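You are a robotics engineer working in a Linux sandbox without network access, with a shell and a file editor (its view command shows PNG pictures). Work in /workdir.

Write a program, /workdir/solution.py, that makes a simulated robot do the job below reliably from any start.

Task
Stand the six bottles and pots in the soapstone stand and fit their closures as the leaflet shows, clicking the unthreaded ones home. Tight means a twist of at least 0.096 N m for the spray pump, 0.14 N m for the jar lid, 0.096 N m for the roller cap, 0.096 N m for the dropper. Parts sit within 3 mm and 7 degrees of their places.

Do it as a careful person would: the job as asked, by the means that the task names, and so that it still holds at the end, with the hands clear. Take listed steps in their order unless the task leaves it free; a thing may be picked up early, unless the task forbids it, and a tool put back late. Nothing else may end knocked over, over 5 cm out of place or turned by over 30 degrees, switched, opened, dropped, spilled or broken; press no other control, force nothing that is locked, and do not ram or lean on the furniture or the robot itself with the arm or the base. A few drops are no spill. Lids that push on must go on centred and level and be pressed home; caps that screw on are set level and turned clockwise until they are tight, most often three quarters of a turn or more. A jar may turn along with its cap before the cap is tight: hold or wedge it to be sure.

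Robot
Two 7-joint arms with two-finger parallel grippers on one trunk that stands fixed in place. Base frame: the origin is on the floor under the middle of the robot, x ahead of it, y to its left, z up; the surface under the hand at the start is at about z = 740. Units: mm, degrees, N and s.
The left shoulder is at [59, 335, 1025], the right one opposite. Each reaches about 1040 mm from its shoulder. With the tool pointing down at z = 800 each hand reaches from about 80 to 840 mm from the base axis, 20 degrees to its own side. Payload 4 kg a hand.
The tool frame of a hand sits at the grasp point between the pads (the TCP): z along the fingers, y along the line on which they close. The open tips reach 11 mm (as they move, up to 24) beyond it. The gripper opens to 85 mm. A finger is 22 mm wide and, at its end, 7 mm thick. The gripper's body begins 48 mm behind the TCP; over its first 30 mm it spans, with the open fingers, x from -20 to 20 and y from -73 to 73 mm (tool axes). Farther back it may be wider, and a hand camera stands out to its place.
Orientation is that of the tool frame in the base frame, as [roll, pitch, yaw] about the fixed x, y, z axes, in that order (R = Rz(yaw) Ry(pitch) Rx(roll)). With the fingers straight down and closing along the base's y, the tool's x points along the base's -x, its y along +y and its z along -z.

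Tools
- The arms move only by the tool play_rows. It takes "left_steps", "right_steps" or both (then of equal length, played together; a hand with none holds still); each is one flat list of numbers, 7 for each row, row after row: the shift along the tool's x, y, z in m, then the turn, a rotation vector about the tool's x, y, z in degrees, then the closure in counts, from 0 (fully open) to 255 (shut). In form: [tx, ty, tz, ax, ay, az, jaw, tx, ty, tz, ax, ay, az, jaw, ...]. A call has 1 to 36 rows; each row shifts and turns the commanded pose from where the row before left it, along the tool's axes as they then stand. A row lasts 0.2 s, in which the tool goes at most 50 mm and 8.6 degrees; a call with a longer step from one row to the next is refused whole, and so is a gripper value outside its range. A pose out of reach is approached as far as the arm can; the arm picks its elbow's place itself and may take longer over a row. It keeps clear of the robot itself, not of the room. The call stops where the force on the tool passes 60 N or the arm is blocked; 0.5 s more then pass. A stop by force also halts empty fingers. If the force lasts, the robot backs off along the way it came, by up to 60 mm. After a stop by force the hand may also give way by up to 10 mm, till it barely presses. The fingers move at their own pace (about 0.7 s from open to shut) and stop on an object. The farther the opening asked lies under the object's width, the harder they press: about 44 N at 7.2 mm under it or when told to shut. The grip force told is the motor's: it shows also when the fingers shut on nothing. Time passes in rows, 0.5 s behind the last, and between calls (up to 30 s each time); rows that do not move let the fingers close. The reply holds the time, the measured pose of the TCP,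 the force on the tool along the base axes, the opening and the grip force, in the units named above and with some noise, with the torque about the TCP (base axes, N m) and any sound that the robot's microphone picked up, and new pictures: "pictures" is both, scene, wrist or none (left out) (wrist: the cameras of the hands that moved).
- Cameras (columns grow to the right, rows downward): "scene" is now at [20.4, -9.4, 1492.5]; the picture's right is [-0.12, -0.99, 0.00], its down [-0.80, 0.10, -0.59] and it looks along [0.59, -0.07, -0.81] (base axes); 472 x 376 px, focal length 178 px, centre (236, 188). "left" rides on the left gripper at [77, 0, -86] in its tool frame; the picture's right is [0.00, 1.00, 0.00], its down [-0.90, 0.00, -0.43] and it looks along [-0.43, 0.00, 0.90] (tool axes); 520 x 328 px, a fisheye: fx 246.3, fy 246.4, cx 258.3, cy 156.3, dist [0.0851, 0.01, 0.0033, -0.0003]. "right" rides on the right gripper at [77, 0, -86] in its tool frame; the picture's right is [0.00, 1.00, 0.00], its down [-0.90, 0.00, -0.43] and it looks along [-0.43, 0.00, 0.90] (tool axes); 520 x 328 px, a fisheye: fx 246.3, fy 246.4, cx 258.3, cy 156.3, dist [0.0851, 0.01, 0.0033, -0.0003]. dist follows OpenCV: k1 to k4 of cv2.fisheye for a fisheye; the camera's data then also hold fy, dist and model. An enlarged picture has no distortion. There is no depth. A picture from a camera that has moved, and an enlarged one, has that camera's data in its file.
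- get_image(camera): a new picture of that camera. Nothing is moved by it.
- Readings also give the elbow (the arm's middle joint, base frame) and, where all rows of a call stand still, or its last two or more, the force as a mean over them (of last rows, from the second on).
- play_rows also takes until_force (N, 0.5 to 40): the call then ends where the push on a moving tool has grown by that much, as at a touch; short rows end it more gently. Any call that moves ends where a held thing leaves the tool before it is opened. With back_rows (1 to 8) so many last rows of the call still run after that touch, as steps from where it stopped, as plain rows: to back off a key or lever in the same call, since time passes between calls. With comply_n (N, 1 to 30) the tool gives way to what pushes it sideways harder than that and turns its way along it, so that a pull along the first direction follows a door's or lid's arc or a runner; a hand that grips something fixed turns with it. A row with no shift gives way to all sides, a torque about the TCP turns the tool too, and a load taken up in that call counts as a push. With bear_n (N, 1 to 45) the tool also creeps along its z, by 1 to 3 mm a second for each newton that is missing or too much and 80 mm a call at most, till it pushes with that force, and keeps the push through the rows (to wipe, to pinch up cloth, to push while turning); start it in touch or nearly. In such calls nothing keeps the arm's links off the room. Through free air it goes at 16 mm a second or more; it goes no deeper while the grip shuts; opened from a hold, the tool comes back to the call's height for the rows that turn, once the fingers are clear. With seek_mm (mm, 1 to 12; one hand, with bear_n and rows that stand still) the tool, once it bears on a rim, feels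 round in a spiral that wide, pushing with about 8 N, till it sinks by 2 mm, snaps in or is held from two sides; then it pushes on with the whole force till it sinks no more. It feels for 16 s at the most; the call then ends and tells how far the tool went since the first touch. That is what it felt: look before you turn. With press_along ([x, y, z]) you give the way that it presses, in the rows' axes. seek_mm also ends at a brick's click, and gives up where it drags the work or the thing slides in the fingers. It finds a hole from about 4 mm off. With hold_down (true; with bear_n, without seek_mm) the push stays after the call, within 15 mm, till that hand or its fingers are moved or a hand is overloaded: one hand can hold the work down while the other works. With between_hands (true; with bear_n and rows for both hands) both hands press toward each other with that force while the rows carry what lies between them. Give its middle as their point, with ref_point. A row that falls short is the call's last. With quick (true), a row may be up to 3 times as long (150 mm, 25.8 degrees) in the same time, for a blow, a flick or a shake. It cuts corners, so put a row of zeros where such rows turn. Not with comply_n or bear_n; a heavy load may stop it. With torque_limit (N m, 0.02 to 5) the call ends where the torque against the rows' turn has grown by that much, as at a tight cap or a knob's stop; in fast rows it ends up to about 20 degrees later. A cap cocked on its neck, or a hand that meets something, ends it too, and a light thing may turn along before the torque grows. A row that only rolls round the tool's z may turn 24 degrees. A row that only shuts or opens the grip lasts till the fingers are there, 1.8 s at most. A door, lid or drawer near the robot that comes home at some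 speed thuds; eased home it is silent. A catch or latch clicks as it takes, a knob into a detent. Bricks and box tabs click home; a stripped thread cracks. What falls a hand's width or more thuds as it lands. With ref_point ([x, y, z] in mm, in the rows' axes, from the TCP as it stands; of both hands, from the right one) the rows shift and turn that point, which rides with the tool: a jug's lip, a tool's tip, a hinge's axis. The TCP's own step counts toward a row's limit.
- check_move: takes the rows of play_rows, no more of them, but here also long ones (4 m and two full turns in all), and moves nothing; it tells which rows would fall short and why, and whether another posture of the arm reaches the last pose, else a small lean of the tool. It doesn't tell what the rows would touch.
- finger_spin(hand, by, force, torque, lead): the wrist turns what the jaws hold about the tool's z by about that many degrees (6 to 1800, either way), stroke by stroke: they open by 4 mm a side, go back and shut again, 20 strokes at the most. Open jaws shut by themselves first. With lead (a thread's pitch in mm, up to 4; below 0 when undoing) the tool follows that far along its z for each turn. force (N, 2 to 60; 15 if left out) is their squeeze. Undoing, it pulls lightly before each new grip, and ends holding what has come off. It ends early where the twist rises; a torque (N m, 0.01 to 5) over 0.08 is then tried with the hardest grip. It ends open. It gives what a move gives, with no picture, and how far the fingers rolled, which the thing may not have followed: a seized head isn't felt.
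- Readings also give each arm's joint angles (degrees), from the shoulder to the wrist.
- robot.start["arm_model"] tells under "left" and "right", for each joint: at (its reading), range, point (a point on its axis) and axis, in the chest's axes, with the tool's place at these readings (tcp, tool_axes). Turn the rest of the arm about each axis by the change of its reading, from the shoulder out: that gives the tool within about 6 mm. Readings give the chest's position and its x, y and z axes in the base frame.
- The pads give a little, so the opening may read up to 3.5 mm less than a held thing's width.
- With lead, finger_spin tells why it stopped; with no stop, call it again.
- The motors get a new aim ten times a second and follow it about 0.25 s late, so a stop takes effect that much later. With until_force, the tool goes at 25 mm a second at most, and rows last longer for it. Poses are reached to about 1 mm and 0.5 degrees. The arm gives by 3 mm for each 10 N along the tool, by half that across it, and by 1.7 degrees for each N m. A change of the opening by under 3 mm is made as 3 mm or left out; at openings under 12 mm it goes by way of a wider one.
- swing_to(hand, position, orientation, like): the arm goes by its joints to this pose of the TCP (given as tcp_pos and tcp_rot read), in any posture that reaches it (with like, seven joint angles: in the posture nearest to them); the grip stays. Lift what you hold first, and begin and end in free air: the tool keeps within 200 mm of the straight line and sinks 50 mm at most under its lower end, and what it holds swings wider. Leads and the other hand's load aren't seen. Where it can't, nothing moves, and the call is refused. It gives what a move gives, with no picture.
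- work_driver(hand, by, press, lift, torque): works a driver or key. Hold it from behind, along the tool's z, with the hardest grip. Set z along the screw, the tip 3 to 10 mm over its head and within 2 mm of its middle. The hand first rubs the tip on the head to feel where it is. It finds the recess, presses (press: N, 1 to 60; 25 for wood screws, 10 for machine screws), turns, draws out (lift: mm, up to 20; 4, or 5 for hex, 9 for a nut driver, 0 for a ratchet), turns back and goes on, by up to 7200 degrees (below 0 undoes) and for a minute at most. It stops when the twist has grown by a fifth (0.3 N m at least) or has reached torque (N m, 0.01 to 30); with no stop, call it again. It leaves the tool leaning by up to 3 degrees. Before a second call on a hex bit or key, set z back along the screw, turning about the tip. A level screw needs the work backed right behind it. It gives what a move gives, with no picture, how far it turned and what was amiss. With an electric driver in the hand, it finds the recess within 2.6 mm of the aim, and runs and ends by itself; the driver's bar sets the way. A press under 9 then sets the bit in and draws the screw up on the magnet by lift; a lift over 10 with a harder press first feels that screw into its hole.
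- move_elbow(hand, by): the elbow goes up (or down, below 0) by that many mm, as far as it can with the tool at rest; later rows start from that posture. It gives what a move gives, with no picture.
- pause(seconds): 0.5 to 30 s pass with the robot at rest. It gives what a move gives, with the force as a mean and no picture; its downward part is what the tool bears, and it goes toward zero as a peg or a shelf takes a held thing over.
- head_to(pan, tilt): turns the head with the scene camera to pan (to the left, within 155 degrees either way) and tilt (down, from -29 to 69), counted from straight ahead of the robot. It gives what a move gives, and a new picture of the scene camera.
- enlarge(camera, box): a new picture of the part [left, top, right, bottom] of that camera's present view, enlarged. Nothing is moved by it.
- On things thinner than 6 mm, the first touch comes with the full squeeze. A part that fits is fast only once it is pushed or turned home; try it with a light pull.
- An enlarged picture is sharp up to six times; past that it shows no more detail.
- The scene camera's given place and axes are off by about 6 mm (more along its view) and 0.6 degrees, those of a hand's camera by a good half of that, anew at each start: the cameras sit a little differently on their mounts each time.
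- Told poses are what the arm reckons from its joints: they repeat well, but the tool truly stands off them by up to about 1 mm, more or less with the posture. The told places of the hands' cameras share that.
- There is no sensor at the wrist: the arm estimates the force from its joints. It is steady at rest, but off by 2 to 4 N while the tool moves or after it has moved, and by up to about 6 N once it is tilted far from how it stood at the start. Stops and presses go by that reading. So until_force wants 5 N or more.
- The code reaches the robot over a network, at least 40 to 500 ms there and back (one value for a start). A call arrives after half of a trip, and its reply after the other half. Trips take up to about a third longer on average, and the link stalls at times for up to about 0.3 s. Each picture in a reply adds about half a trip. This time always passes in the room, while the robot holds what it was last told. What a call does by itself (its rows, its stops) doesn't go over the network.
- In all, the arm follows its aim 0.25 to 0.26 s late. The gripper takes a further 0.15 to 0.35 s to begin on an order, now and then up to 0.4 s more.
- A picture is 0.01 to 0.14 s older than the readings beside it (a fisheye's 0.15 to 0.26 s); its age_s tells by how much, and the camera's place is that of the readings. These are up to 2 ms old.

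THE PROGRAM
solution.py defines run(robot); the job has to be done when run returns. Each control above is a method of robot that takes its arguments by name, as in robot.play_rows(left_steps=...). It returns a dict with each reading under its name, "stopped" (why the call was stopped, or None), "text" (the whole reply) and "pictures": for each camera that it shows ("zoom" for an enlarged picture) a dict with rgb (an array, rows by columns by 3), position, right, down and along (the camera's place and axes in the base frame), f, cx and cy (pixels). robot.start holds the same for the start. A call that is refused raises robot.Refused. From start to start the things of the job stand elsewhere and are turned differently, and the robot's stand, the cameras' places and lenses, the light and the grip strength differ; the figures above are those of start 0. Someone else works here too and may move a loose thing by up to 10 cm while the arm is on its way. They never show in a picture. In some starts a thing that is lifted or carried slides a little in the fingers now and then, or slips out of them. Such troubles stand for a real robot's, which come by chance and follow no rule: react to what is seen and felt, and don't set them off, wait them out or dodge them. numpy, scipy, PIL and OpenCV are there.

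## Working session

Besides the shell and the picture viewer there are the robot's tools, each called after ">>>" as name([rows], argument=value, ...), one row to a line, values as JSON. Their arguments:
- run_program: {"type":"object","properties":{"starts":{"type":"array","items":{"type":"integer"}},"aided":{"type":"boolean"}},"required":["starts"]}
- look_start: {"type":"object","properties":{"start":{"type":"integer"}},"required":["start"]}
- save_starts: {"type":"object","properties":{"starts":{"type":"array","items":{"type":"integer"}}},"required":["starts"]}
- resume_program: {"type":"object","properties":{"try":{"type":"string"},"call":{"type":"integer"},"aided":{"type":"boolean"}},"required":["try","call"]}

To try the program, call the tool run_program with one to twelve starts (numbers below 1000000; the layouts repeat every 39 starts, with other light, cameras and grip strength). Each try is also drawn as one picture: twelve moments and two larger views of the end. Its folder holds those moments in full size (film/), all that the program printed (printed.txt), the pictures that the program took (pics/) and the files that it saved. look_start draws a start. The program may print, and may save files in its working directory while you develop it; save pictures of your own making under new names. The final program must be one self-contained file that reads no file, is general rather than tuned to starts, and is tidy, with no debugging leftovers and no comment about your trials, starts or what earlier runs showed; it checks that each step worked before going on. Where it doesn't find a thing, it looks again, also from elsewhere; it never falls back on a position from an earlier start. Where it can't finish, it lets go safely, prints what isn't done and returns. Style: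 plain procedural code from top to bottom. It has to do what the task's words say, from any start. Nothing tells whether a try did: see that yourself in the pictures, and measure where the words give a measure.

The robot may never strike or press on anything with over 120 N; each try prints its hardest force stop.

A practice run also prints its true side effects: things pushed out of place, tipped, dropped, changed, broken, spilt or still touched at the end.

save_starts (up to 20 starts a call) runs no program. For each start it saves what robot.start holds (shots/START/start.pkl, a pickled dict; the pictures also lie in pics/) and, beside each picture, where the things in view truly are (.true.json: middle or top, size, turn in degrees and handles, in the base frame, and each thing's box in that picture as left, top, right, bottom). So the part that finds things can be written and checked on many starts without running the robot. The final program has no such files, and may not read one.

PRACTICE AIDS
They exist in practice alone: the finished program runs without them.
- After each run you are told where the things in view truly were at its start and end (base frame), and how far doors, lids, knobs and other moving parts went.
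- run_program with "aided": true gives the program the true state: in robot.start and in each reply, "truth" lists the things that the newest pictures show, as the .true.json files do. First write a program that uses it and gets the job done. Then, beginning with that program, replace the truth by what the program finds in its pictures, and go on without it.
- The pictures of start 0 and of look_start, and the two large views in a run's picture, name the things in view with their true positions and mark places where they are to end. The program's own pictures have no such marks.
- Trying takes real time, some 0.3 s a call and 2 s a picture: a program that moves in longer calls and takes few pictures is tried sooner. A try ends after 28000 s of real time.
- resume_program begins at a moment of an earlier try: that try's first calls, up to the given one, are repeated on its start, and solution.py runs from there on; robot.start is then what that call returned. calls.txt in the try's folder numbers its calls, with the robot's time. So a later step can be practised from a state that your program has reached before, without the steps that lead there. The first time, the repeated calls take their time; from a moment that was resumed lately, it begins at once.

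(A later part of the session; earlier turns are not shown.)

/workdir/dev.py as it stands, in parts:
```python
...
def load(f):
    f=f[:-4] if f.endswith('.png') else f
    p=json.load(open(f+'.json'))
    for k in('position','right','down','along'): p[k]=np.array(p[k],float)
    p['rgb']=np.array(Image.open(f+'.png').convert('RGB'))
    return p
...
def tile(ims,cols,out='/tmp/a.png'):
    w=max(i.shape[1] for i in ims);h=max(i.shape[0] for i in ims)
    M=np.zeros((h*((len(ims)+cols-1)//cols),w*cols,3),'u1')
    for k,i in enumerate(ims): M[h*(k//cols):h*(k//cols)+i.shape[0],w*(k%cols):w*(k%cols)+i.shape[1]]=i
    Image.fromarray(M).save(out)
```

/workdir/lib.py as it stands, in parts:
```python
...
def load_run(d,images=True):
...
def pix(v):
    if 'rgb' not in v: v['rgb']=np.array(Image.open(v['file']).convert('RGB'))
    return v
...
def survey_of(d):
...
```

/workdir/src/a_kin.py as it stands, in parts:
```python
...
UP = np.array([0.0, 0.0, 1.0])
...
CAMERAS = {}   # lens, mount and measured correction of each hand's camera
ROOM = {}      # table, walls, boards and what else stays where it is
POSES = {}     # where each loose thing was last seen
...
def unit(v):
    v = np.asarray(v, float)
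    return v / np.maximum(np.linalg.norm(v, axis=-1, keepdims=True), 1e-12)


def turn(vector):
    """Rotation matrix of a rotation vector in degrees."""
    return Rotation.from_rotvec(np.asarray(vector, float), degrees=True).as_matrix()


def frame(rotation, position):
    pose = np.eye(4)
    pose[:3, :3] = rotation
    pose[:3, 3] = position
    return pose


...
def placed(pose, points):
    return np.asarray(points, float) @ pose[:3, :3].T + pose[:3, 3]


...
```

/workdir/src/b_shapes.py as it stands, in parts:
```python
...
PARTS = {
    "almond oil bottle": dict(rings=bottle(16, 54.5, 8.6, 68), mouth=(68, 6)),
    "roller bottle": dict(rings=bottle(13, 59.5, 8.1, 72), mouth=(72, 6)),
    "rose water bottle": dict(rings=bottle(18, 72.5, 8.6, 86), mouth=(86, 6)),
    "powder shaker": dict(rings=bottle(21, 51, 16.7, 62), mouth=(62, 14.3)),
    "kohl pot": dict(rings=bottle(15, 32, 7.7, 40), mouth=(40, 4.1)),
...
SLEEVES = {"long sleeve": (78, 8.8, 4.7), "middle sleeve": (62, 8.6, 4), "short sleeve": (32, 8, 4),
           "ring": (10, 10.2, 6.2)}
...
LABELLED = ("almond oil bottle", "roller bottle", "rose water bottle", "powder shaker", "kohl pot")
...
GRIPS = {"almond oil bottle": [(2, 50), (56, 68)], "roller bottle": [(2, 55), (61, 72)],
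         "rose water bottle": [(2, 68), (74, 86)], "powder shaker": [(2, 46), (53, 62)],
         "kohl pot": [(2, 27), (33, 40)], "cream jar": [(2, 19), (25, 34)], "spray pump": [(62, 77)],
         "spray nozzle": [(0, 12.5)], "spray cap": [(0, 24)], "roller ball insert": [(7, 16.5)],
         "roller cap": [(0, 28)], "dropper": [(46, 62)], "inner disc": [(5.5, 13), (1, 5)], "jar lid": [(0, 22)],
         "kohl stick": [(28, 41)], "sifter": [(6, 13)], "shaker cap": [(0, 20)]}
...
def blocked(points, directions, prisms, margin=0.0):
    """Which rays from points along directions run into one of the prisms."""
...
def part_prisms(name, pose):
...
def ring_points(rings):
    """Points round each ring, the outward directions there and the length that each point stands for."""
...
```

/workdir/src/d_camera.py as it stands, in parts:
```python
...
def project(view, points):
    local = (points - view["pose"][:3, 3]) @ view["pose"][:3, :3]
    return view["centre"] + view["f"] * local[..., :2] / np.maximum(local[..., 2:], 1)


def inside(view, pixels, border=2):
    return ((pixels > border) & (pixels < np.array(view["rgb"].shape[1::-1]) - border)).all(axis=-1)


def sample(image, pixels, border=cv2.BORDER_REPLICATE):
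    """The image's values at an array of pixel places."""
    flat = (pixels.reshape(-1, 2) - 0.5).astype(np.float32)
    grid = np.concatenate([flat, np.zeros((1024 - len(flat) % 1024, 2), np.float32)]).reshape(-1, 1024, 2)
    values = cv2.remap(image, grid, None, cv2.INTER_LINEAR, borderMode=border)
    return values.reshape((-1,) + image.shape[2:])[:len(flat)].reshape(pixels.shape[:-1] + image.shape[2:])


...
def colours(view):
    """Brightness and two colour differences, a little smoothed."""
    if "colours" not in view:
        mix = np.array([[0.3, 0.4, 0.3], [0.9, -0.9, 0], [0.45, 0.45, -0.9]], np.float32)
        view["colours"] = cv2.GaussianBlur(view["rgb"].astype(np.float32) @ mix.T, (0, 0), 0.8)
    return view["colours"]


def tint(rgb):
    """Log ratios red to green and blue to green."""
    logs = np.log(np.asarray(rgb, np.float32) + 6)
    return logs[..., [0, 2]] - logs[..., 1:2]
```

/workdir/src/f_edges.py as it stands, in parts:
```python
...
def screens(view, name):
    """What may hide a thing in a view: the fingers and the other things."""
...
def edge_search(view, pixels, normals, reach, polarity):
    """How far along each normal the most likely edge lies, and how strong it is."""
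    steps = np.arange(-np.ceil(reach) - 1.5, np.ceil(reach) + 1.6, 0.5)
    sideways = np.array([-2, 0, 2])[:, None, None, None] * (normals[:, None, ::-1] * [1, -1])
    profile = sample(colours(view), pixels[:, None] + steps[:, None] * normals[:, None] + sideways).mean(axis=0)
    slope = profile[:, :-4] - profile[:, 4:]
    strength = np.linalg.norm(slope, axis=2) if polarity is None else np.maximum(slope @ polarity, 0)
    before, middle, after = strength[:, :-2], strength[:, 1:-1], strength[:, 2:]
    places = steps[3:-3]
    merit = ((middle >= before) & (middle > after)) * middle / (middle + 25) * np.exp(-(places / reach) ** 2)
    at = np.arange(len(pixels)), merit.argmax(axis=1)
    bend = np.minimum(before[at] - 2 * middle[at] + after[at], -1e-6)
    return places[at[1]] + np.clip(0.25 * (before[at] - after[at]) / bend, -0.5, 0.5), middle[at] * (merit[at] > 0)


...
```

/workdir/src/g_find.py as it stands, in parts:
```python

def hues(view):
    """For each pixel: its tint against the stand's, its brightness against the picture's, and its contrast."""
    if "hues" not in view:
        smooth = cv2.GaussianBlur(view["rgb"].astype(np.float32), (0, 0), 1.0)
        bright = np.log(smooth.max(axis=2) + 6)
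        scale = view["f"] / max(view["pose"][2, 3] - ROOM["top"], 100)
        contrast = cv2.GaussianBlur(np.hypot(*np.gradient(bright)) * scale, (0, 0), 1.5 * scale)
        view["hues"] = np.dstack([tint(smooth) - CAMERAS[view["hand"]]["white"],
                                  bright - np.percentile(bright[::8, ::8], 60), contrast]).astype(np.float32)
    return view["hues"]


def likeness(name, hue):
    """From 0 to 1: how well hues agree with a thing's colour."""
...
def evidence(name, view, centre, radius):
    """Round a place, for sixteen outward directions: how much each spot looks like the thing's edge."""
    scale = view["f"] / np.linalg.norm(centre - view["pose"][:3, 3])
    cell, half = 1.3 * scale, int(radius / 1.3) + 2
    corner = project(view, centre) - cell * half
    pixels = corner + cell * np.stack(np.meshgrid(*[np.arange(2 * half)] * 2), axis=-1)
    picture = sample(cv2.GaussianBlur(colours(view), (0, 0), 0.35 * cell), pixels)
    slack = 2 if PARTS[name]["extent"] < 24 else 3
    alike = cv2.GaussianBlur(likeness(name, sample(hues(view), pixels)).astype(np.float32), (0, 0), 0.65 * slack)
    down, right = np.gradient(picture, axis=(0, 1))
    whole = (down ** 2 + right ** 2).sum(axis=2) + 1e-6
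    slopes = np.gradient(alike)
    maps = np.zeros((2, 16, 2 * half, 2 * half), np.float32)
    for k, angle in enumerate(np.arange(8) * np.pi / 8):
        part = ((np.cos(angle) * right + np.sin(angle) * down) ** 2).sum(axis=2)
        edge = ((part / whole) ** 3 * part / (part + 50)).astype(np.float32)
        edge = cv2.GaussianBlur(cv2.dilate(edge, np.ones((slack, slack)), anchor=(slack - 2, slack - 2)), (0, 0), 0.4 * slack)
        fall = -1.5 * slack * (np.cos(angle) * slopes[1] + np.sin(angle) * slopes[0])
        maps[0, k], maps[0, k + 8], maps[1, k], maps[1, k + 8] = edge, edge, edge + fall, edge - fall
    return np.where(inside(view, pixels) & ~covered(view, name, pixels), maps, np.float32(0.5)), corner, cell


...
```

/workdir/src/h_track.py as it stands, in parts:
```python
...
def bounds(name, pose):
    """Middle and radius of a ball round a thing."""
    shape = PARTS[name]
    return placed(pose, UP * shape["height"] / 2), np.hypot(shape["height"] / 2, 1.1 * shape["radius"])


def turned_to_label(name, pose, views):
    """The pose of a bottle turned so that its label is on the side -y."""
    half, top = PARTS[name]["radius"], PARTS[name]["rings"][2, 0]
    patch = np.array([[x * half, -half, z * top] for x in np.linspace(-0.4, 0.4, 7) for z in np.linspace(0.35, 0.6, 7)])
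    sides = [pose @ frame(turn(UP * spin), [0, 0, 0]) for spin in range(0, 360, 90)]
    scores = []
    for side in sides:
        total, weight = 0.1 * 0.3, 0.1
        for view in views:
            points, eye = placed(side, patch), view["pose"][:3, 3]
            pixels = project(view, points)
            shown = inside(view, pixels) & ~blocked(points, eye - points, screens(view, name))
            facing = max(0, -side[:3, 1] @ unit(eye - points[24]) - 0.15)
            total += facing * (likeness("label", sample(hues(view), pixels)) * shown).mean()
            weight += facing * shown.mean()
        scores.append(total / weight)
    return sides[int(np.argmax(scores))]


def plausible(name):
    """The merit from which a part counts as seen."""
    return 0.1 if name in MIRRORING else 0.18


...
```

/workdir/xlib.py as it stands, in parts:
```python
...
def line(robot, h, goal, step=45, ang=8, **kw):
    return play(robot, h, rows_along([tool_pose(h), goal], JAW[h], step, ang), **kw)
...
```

View /tmp/a.png

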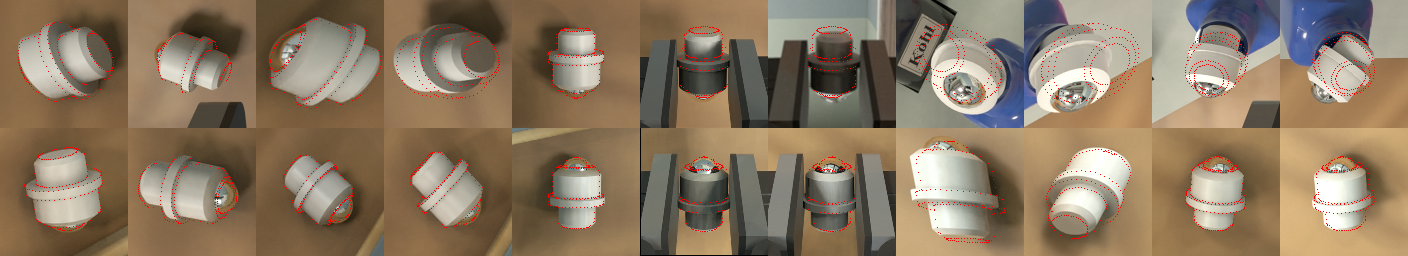

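```bash
cd /workdir && python3 - <<'E'
def sub(f,a,b,n=1):
    s=open(f).read(); assert a in s,(f,a); open(f,'w').write(s.replace(a,b,n))
sub('src/d_camera.py','''    """Brightness and two colour differences, a little smoothed."""''','''    """Brightness and two colour differences, a little smoothed, in sixteenths."""''')
sub('src/d_camera.py','''view["colours"] = cv2.GaussianBlur(view["rgb"].astype(np.float32) @ mix.T, (0, 0), 0.8)''','''view["colours"] = cv2.GaussianBlur(view["rgb"].astype(np.float32) @ (16 * mix.T), (0, 0), 0.8).astype(np.int16)''')
sub('src/f_edges.py','''+ sideways).mean(axis=0)''','''+ sideways).mean(axis=0) / 16''')
sub('src/g_find.py','''0.35 * cell), pixels)''','''0.35 * cell), pixels) / np.float32(16)''')
sub('src/g_find.py','''def hues(view):
    """For each pixel: its tint''','''def hues(view, pixels):
    """For each of some pixels: its tint''')
sub('src/g_find.py','''        view["hues"] = np.dstack([tint(smooth) - CAMERAS[view["hand"]]["white"],
                                  bright - np.percentile(bright[::8, ::8], 60), contrast]).astype(np.float32)
    return view["hues"]''','''        layers = [tint(smooth) - CAMERAS[view["hand"]]["white"], bright - np.percentile(bright[::8, ::8], 60), contrast]
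        view["hues"] = cv2.resize((1000 * np.dstack(layers)).astype(np.int16), None, fx=0.5, fy=0.5, interpolation=cv2.INTER_AREA)
    return sample(view["hues"], pixels / 2) / np.float32(1000)''')
import re
for f in ('src/g_find.py','src/h_track.py'):
    s=open(f).read(); s=s.replace('sample(hues(view), ','hues(view, '); open(f,'w').write(s)
E
grep -n "hues(" src/*.py | cut -c1-150; cat > t42.py <<'E'
exec(open('lib.py').read())
import resource
ims=[]
for d in sys.argv[1:]:
    L=load_run(d,False)
    for n in LABELLED:
        V=[v for v in L['views'] if v['tag']==n and v['hand']]
        k=[i for i,v in enumerate(V) if v['held']]
        if not k: continue
        last=k[0]-1
        if last<4: continue
        pose=V[last]['poses'][n];vs=[pix(v) for v in V[last-4:last]];POSES.clear();POSES.update(V[last]['poses'])
        half, top = PARTS[n]["radius"], PARTS[n]["rings"][2, 0]
        patch = np.array([[x * half, -half, z * top] for x in np.linspace(-0.4, 0.4, 7) for z in np.linspace(0.35, 0.6, 7)])
        out=[]
        for spin in range(0,360,90):
            side=pose@frame(turn(UP*spin),[0,0,0]);t=w=0;best=(0,None)
            for view in vs:
                points, eye = placed(side, patch), view["pose"][:3, 3];pixels = project(view, points)
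                shown = inside(view, pixels) & ~blocked(points, eye - points, screens(view, n))
                facing = max(0, -side[:3, 1] @ unit(eye - points[24]) - 0.15)
                t += facing * (likeness("label", hues(view, pixels)) * shown).mean();w += facing * shown.mean()
                best=max(best,(facing*shown.mean(),view),key=lambda p:p[0])
            out.append(f'{t/max(w,1e-3):.2f}/{w:.2f}')
            g=np.stack(np.meshgrid(np.linspace(-half,half,60),[-half],np.linspace(top,0,70),indexing='ij'),-1)[:,0].transpose(1,0,2)
            ims.append(sample(best[1]['rgb'],project(best[1],placed(side,g))) if best[1] else np.zeros((70,60,3),'u1'))
        print(d[-8:],n[:6],*out,end=' | ')
    print()
tile(ims,20)
E
python3 t42.py 014_start21 014_start3 014_start9 014_start0 011_start6 011_start27 2>&1 | grep -v COUNT | sed 's/_\?start//g'
```

```text
src/g_find.py:3:def hues(view, pixels):
src/g_find.py:66:    alike = cv2.GaussianBlur(likeness(name, hues(view, pixels)).astype(np.float32), (0, 0), 0.65 * slack)
src/g_find.py:166:        within, without = (likeness(name, hues(view, match["pixels"] + match["normals"] * match["scale"] * step))
src/g_find.py:228:        shades.append(hues(view, pixels[cells[-1]]))
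src/h_track.py:68:            total += facing * (likeness("label", hues(view, pixels)) * shown).mean()
21 almond 0.74/0.33 0.00/0.20 0.00/0.31 0.05/0.30 | 21 roller 0.32/0.29 0.00/0.30 0.00/0.30 0.00/0.08 | 21 rose w 0.13/0.26 0.00/0.27 0.00/0.29 0.00/0.27 | 21 powder 0.70/0.27 0.00/0.43 0.00/0.26 0.00/0.10 | 21 kohl p 0.00/0.08 0.00/0.11 0.11/0.61 0.00/0.38 | 
43 almond 0.50/0.36 0.02/2.68 0.00/0.33 0.00/0.00 | 43 roller 0.50/0.42 0.00/0.00 0.00/0.31 0.00/0.48 | 43 rose w 0.14/0.27 0.00/0.25 0.00/0.30 0.00/0.28 | 43 powder 0.61/0.26 0.00/0.55 0.00/0.15 0.00/0.28 | 43 kohl p 0.28/0.07 0.00/0.37 0.00/0.63 0.00/0.32 | 
49 almond 0.52/0.26 0.00/0.00 0.10/0.49 0.00/0.57 | 49 roller 0.36/0.07 0.00/0.28 0.00/0.28 0.00/0.31 | 49 rose w 0.21/0.30 0.00/0.07 0.00/0.24 0.00/0.25 | 49 powder 0.71/0.24 0.00/0.21 0.00/0.05 0.00/0.32 | 49 kohl p 0.28/0.22 0.00/0.25 0.07/0.52 0.01/0.10 | 
40 almond 0.49/0.31 0.00/0.30 0.00/0.00 0.08/0.31 | 40 rose w 0.00/0.00 0.00/0.26 0.01/2.92 0.00/0.18 | 40 powder 0.37/0.38 0.00/0.39 0.00/0.10 0.00/0.15 | 40 kohl p 0.15/0.17 0.00/0.29 0.00/0.28 0.00/0.21 | 
16 almond 0.83/0.46 0.00/0.39 0.00/0.32 0.00/0.00 | 16 roller 0.24/0.27 0.00/0.29 0.00/0.13 0.00/0.23 | 16 rose w 0.00/0.00 0.00/0.07 0.00/3.13 0.00/0.02 | 
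27 almond 0.57/0.31 0.11/0.11 0.05/0.47 0.00/0.29 | 27 roller 0.52/0.31 0.00/0.31 0.00/0.29 0.00/0.07 | 27 rose w 0.00/0.00 0.00/0.02 0.00/0.27 0.00/0.55 | 
```

View /tmp/a.png

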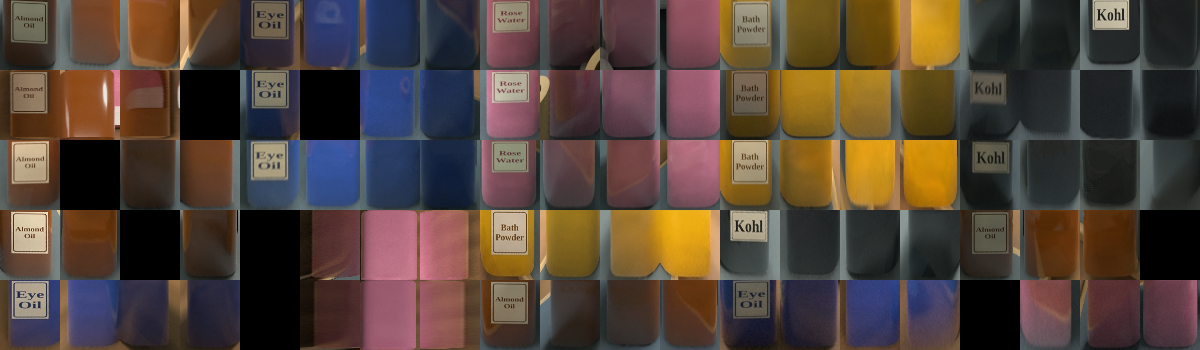

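```bash
cd /workdir && python3 - <<'E'
s=open('src/h_track.py').read()
a=s.index('def turned_to_label');b=s.index('def plausible')
s=s[:a]+'''def lettering(name, pose, views):
    """How much a bottle's side -y looks lettered; a side that no view shows gets a middling score."""
    half, top = PARTS[name]["radius"], PARTS[name]["rings"][2, 0]
    patch = np.stack(np.broadcast_arrays(np.linspace(-0.5, 0.5, 30) * half, -half, np.linspace(0.56, 0.86, 20)[:, None] * top), axis=-1)
    points = placed(pose, patch).reshape(-1, 3)
    total, weight = 0.02 * 0.3, 0.02
    for view in views:
        eye, pixels = view["pose"][:3, 3], project(view, points)
        shown = inside(view, pixels) & ~blocked(points, eye - points, screens(view, name))
        facing = max(0, -pose[:3, 1] @ unit(eye - points.mean(axis=0)) - 0.15) * (shown.mean() > 0.8)
        grey = np.log(sample(colours(view), pixels)[:, 0].reshape(20, 30) / np.float32(16) + 10)
        strokes = np.abs(grey - cv2.blur(grey, (7, 1))) > 0.05
        total += facing * (strokes.mean() + 0.5 * likeness("label", hues(view, pixels)).mean())
        weight += facing
    return total / weight


def turned_to_label(name, pose, views):
    """The pose of a bottle turned so that its label is on the side -y."""
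    sides = [pose @ frame(turn(UP * spin), [0, 0, 0]) for spin in range(0, 360, 90)]
    return max(sides, key=lambda side: lettering(name, side, views))


'''+s[b:]
open('src/h_track.py','w').write(s)
E
cat > t42.py <<'E'
exec(open('lib.py').read())
for d in sys.argv[1:]:
    L=load_run(d,False)
    for n in LABELLED:
        V=[v for v in L['views'] if v['tag']==n and v['hand']]
        k=[i for i,v in enumerate(V) if v['held']]
        if not k or k[0]<5: continue
        last=k[0]-1
        pose=V[last]['poses'][n];vs=[pix(v) for v in V[last-4:last]];POSES.clear();POSES.update(V[last]['poses'])
        print(n[:4],*[int(100*lettering(n,pose@frame(turn(UP*spin),[0,0,0]),vs)) for spin in range(0,360,90)],end=' | ')
    print()
E
python3 t42.py 014_start21 014_start3 014_start9 014_start0 011_start6 011_start27 011_start9 2>&1 | grep -v COUNT
```

```text
almo 68 2 1 15 | roll 72 4 1 5 | rose 54 3 2 1 | powd 70 1 2 4 | kohl 5 4 72 1 | 
almo 46 10 17 30 | roll 85 30 3 1 | rose 48 3 1 1 | powd 64 0 3 1 | kohl 81 2 1 2 | 
almo 52 29 7 0 | roll 69 1 1 1 | rose 63 5 2 2 | powd 77 2 7 1 | kohl 92 3 7 6 | 
almo 54 1 30 3 | rose 30 2 0 3 | powd 59 1 4 3 | kohl 79 2 2 3 | 
almo 70 6 1 30 | roll 67 2 4 2 | rose 30 9 0 18 | 
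almo 58 6 2 2 | roll 89 2 1 6 | rose 30 11 2 1 | 
almo 55 30 6 0 | roll 72 1 1 1 | rose 64 8 2 1 | kohl 85 3 2 2 | 
```

```bash
cd /workdir && cat >> lib.py <<'E'
def state(d,label,k=0):
    L=load_run(d,False);C=[c for c in pickle.load(open(f'/workdir/runs/{d}/checks.pkl','rb')) if c[1]==label or c[0]==label][k]
    for key,v in C[2].items():
        g=globals()[key];g.clear();g.extend(v) if key=='DONE' else g.update(v)
    return L
def plot(c,r=110,size=330):
    im=np.full((size,size,3),255,'u1');k=size/2/r
    P=lambda p:(np.array([c[1]-p[...,1],c[0]-p[...,0]]).T*k+size/2).round().astype(np.int32)
    for n,rows in [(n,[row]) for n,row in ROOM['fixtures'].items() if n in(0,1,'leaflet')]+[(n,part_prisms(n,p)) for n,p in POSES.items()]:
        for row in rows:
            ring=ring_points([(0,row[12],row[15])])[0][0]*[1,row[13]/row[12],0]
            pts=np.r_[ring+UP*row[14],ring-UP*row[14]]@row[:9].reshape(3,3).T+row[9:12]
            cv2.polylines(im,[cv2.convexHull(P(pts))],True,(200,0,0) if n in GRIPS else (0,0,200) if n in SLEEVES else (0,150,0),1)
    return im
E
cat > t43.py <<'E'
exec(open('lib.py').read())
ims=[]
for d,n in (('014_start21','spray pump'),('011_start27','dropper'),('011_start27','kohl pot')):
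    L=state(d,'begin '+n);c=bounds(n,POSES[n])[0];ims.append(plot(c))
    V=[v for v in L['views'] if v['tag']==n];ims.append(cv2.resize(pix(V[1])['rgb'],(330,330)))
L=load_run('010_start33',False);P,F=pickle.load(open('/tmp/found33.pkl','rb'));POSES.update(P)
for n in ('dropper','kohl pot'): ims.append(plot(bounds(n,POSES[n])[0]))
tile(ims,4)
E
python3 t43.py
```

```text
(no output)
```

View /tmp/a.png

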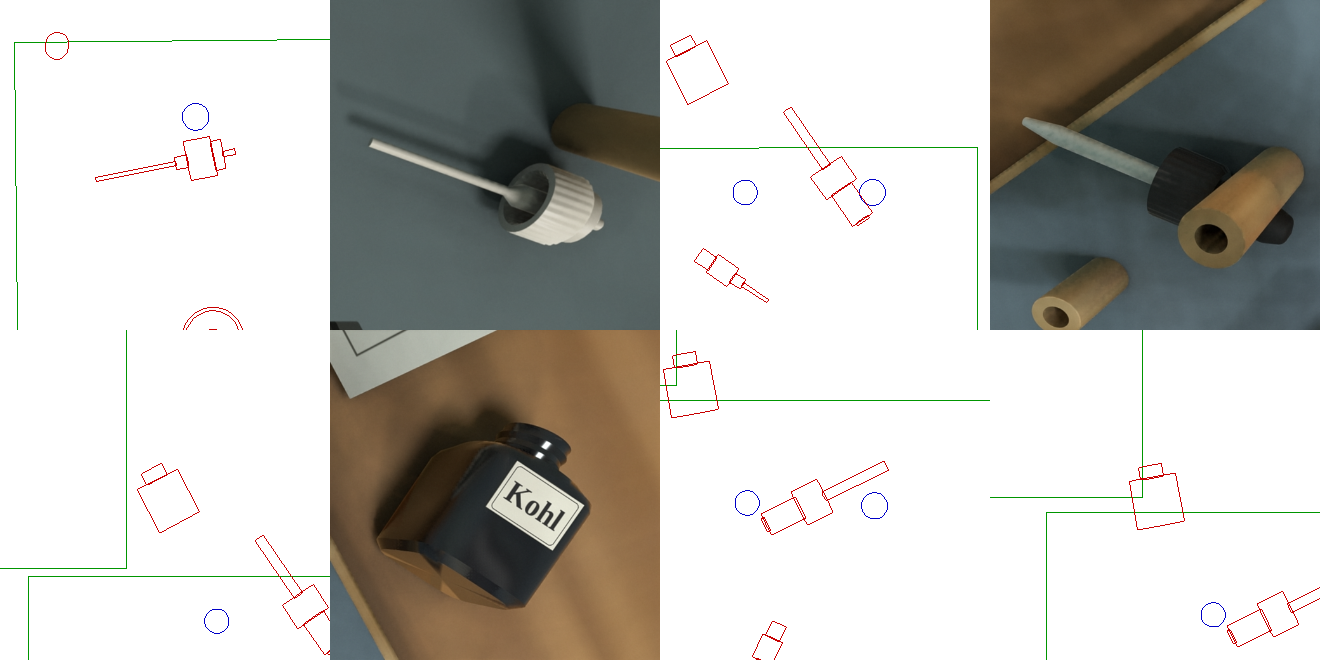

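```bash
cd /workdir && cat > t44.py <<'E'
exec(open('lib.py').read())
ims=[]
for s in (27,33,21,0,3,10):
    L,V=survey_of(f'010_start{s}')
    row=ROOM['fixtures']['leaflet'];R=row[:9].reshape(3,3);foot=row[9:12]-R[:,0]*60;foot=foot-R[:,2]*(foot[2]-740)/R[2,2]
    xs=np.arange(foot[0]+130,foot[0]-70,-1.);ys=np.arange(foot[1]+240,foot[1]-240,-1.)
    g=np.stack(np.broadcast_arrays(xs[:,None],ys[None],740.),-1)
    st=[]
    for v in V:
        p=project(v,g);im=sample(v['rgb'],p).astype('f4');im[~inside(v,p)]=np.nan;st.append(im)
    im=np.nan_to_num(np.nanmedian(st,axis=0)).astype('u1').copy()
    cv2.line(im,(int(240-row[13]),130),(int(240+row[13]),130),(255,0,0),1)
    print(s,foot.round(),2*row[13],ROOM['high'])
    ims.append(im)
tile(ims,3)
E
python3 t44.py 2>&1 | grep -v -i warn
```

```text
27 [ 805. -112.  740.] 448.0 [1000  484]
33 [837. -78. 740.] 452.0 [1036  520]
21 [849. -70. 740.] 452.0 [1044  532]
0 [ 777. -116.  740.] 448.0 [972 484]
3 [ 781. -116.  740.] 448.0 [976 476]
10 [829. -68. 740.] 448.0 [1028  524]
```

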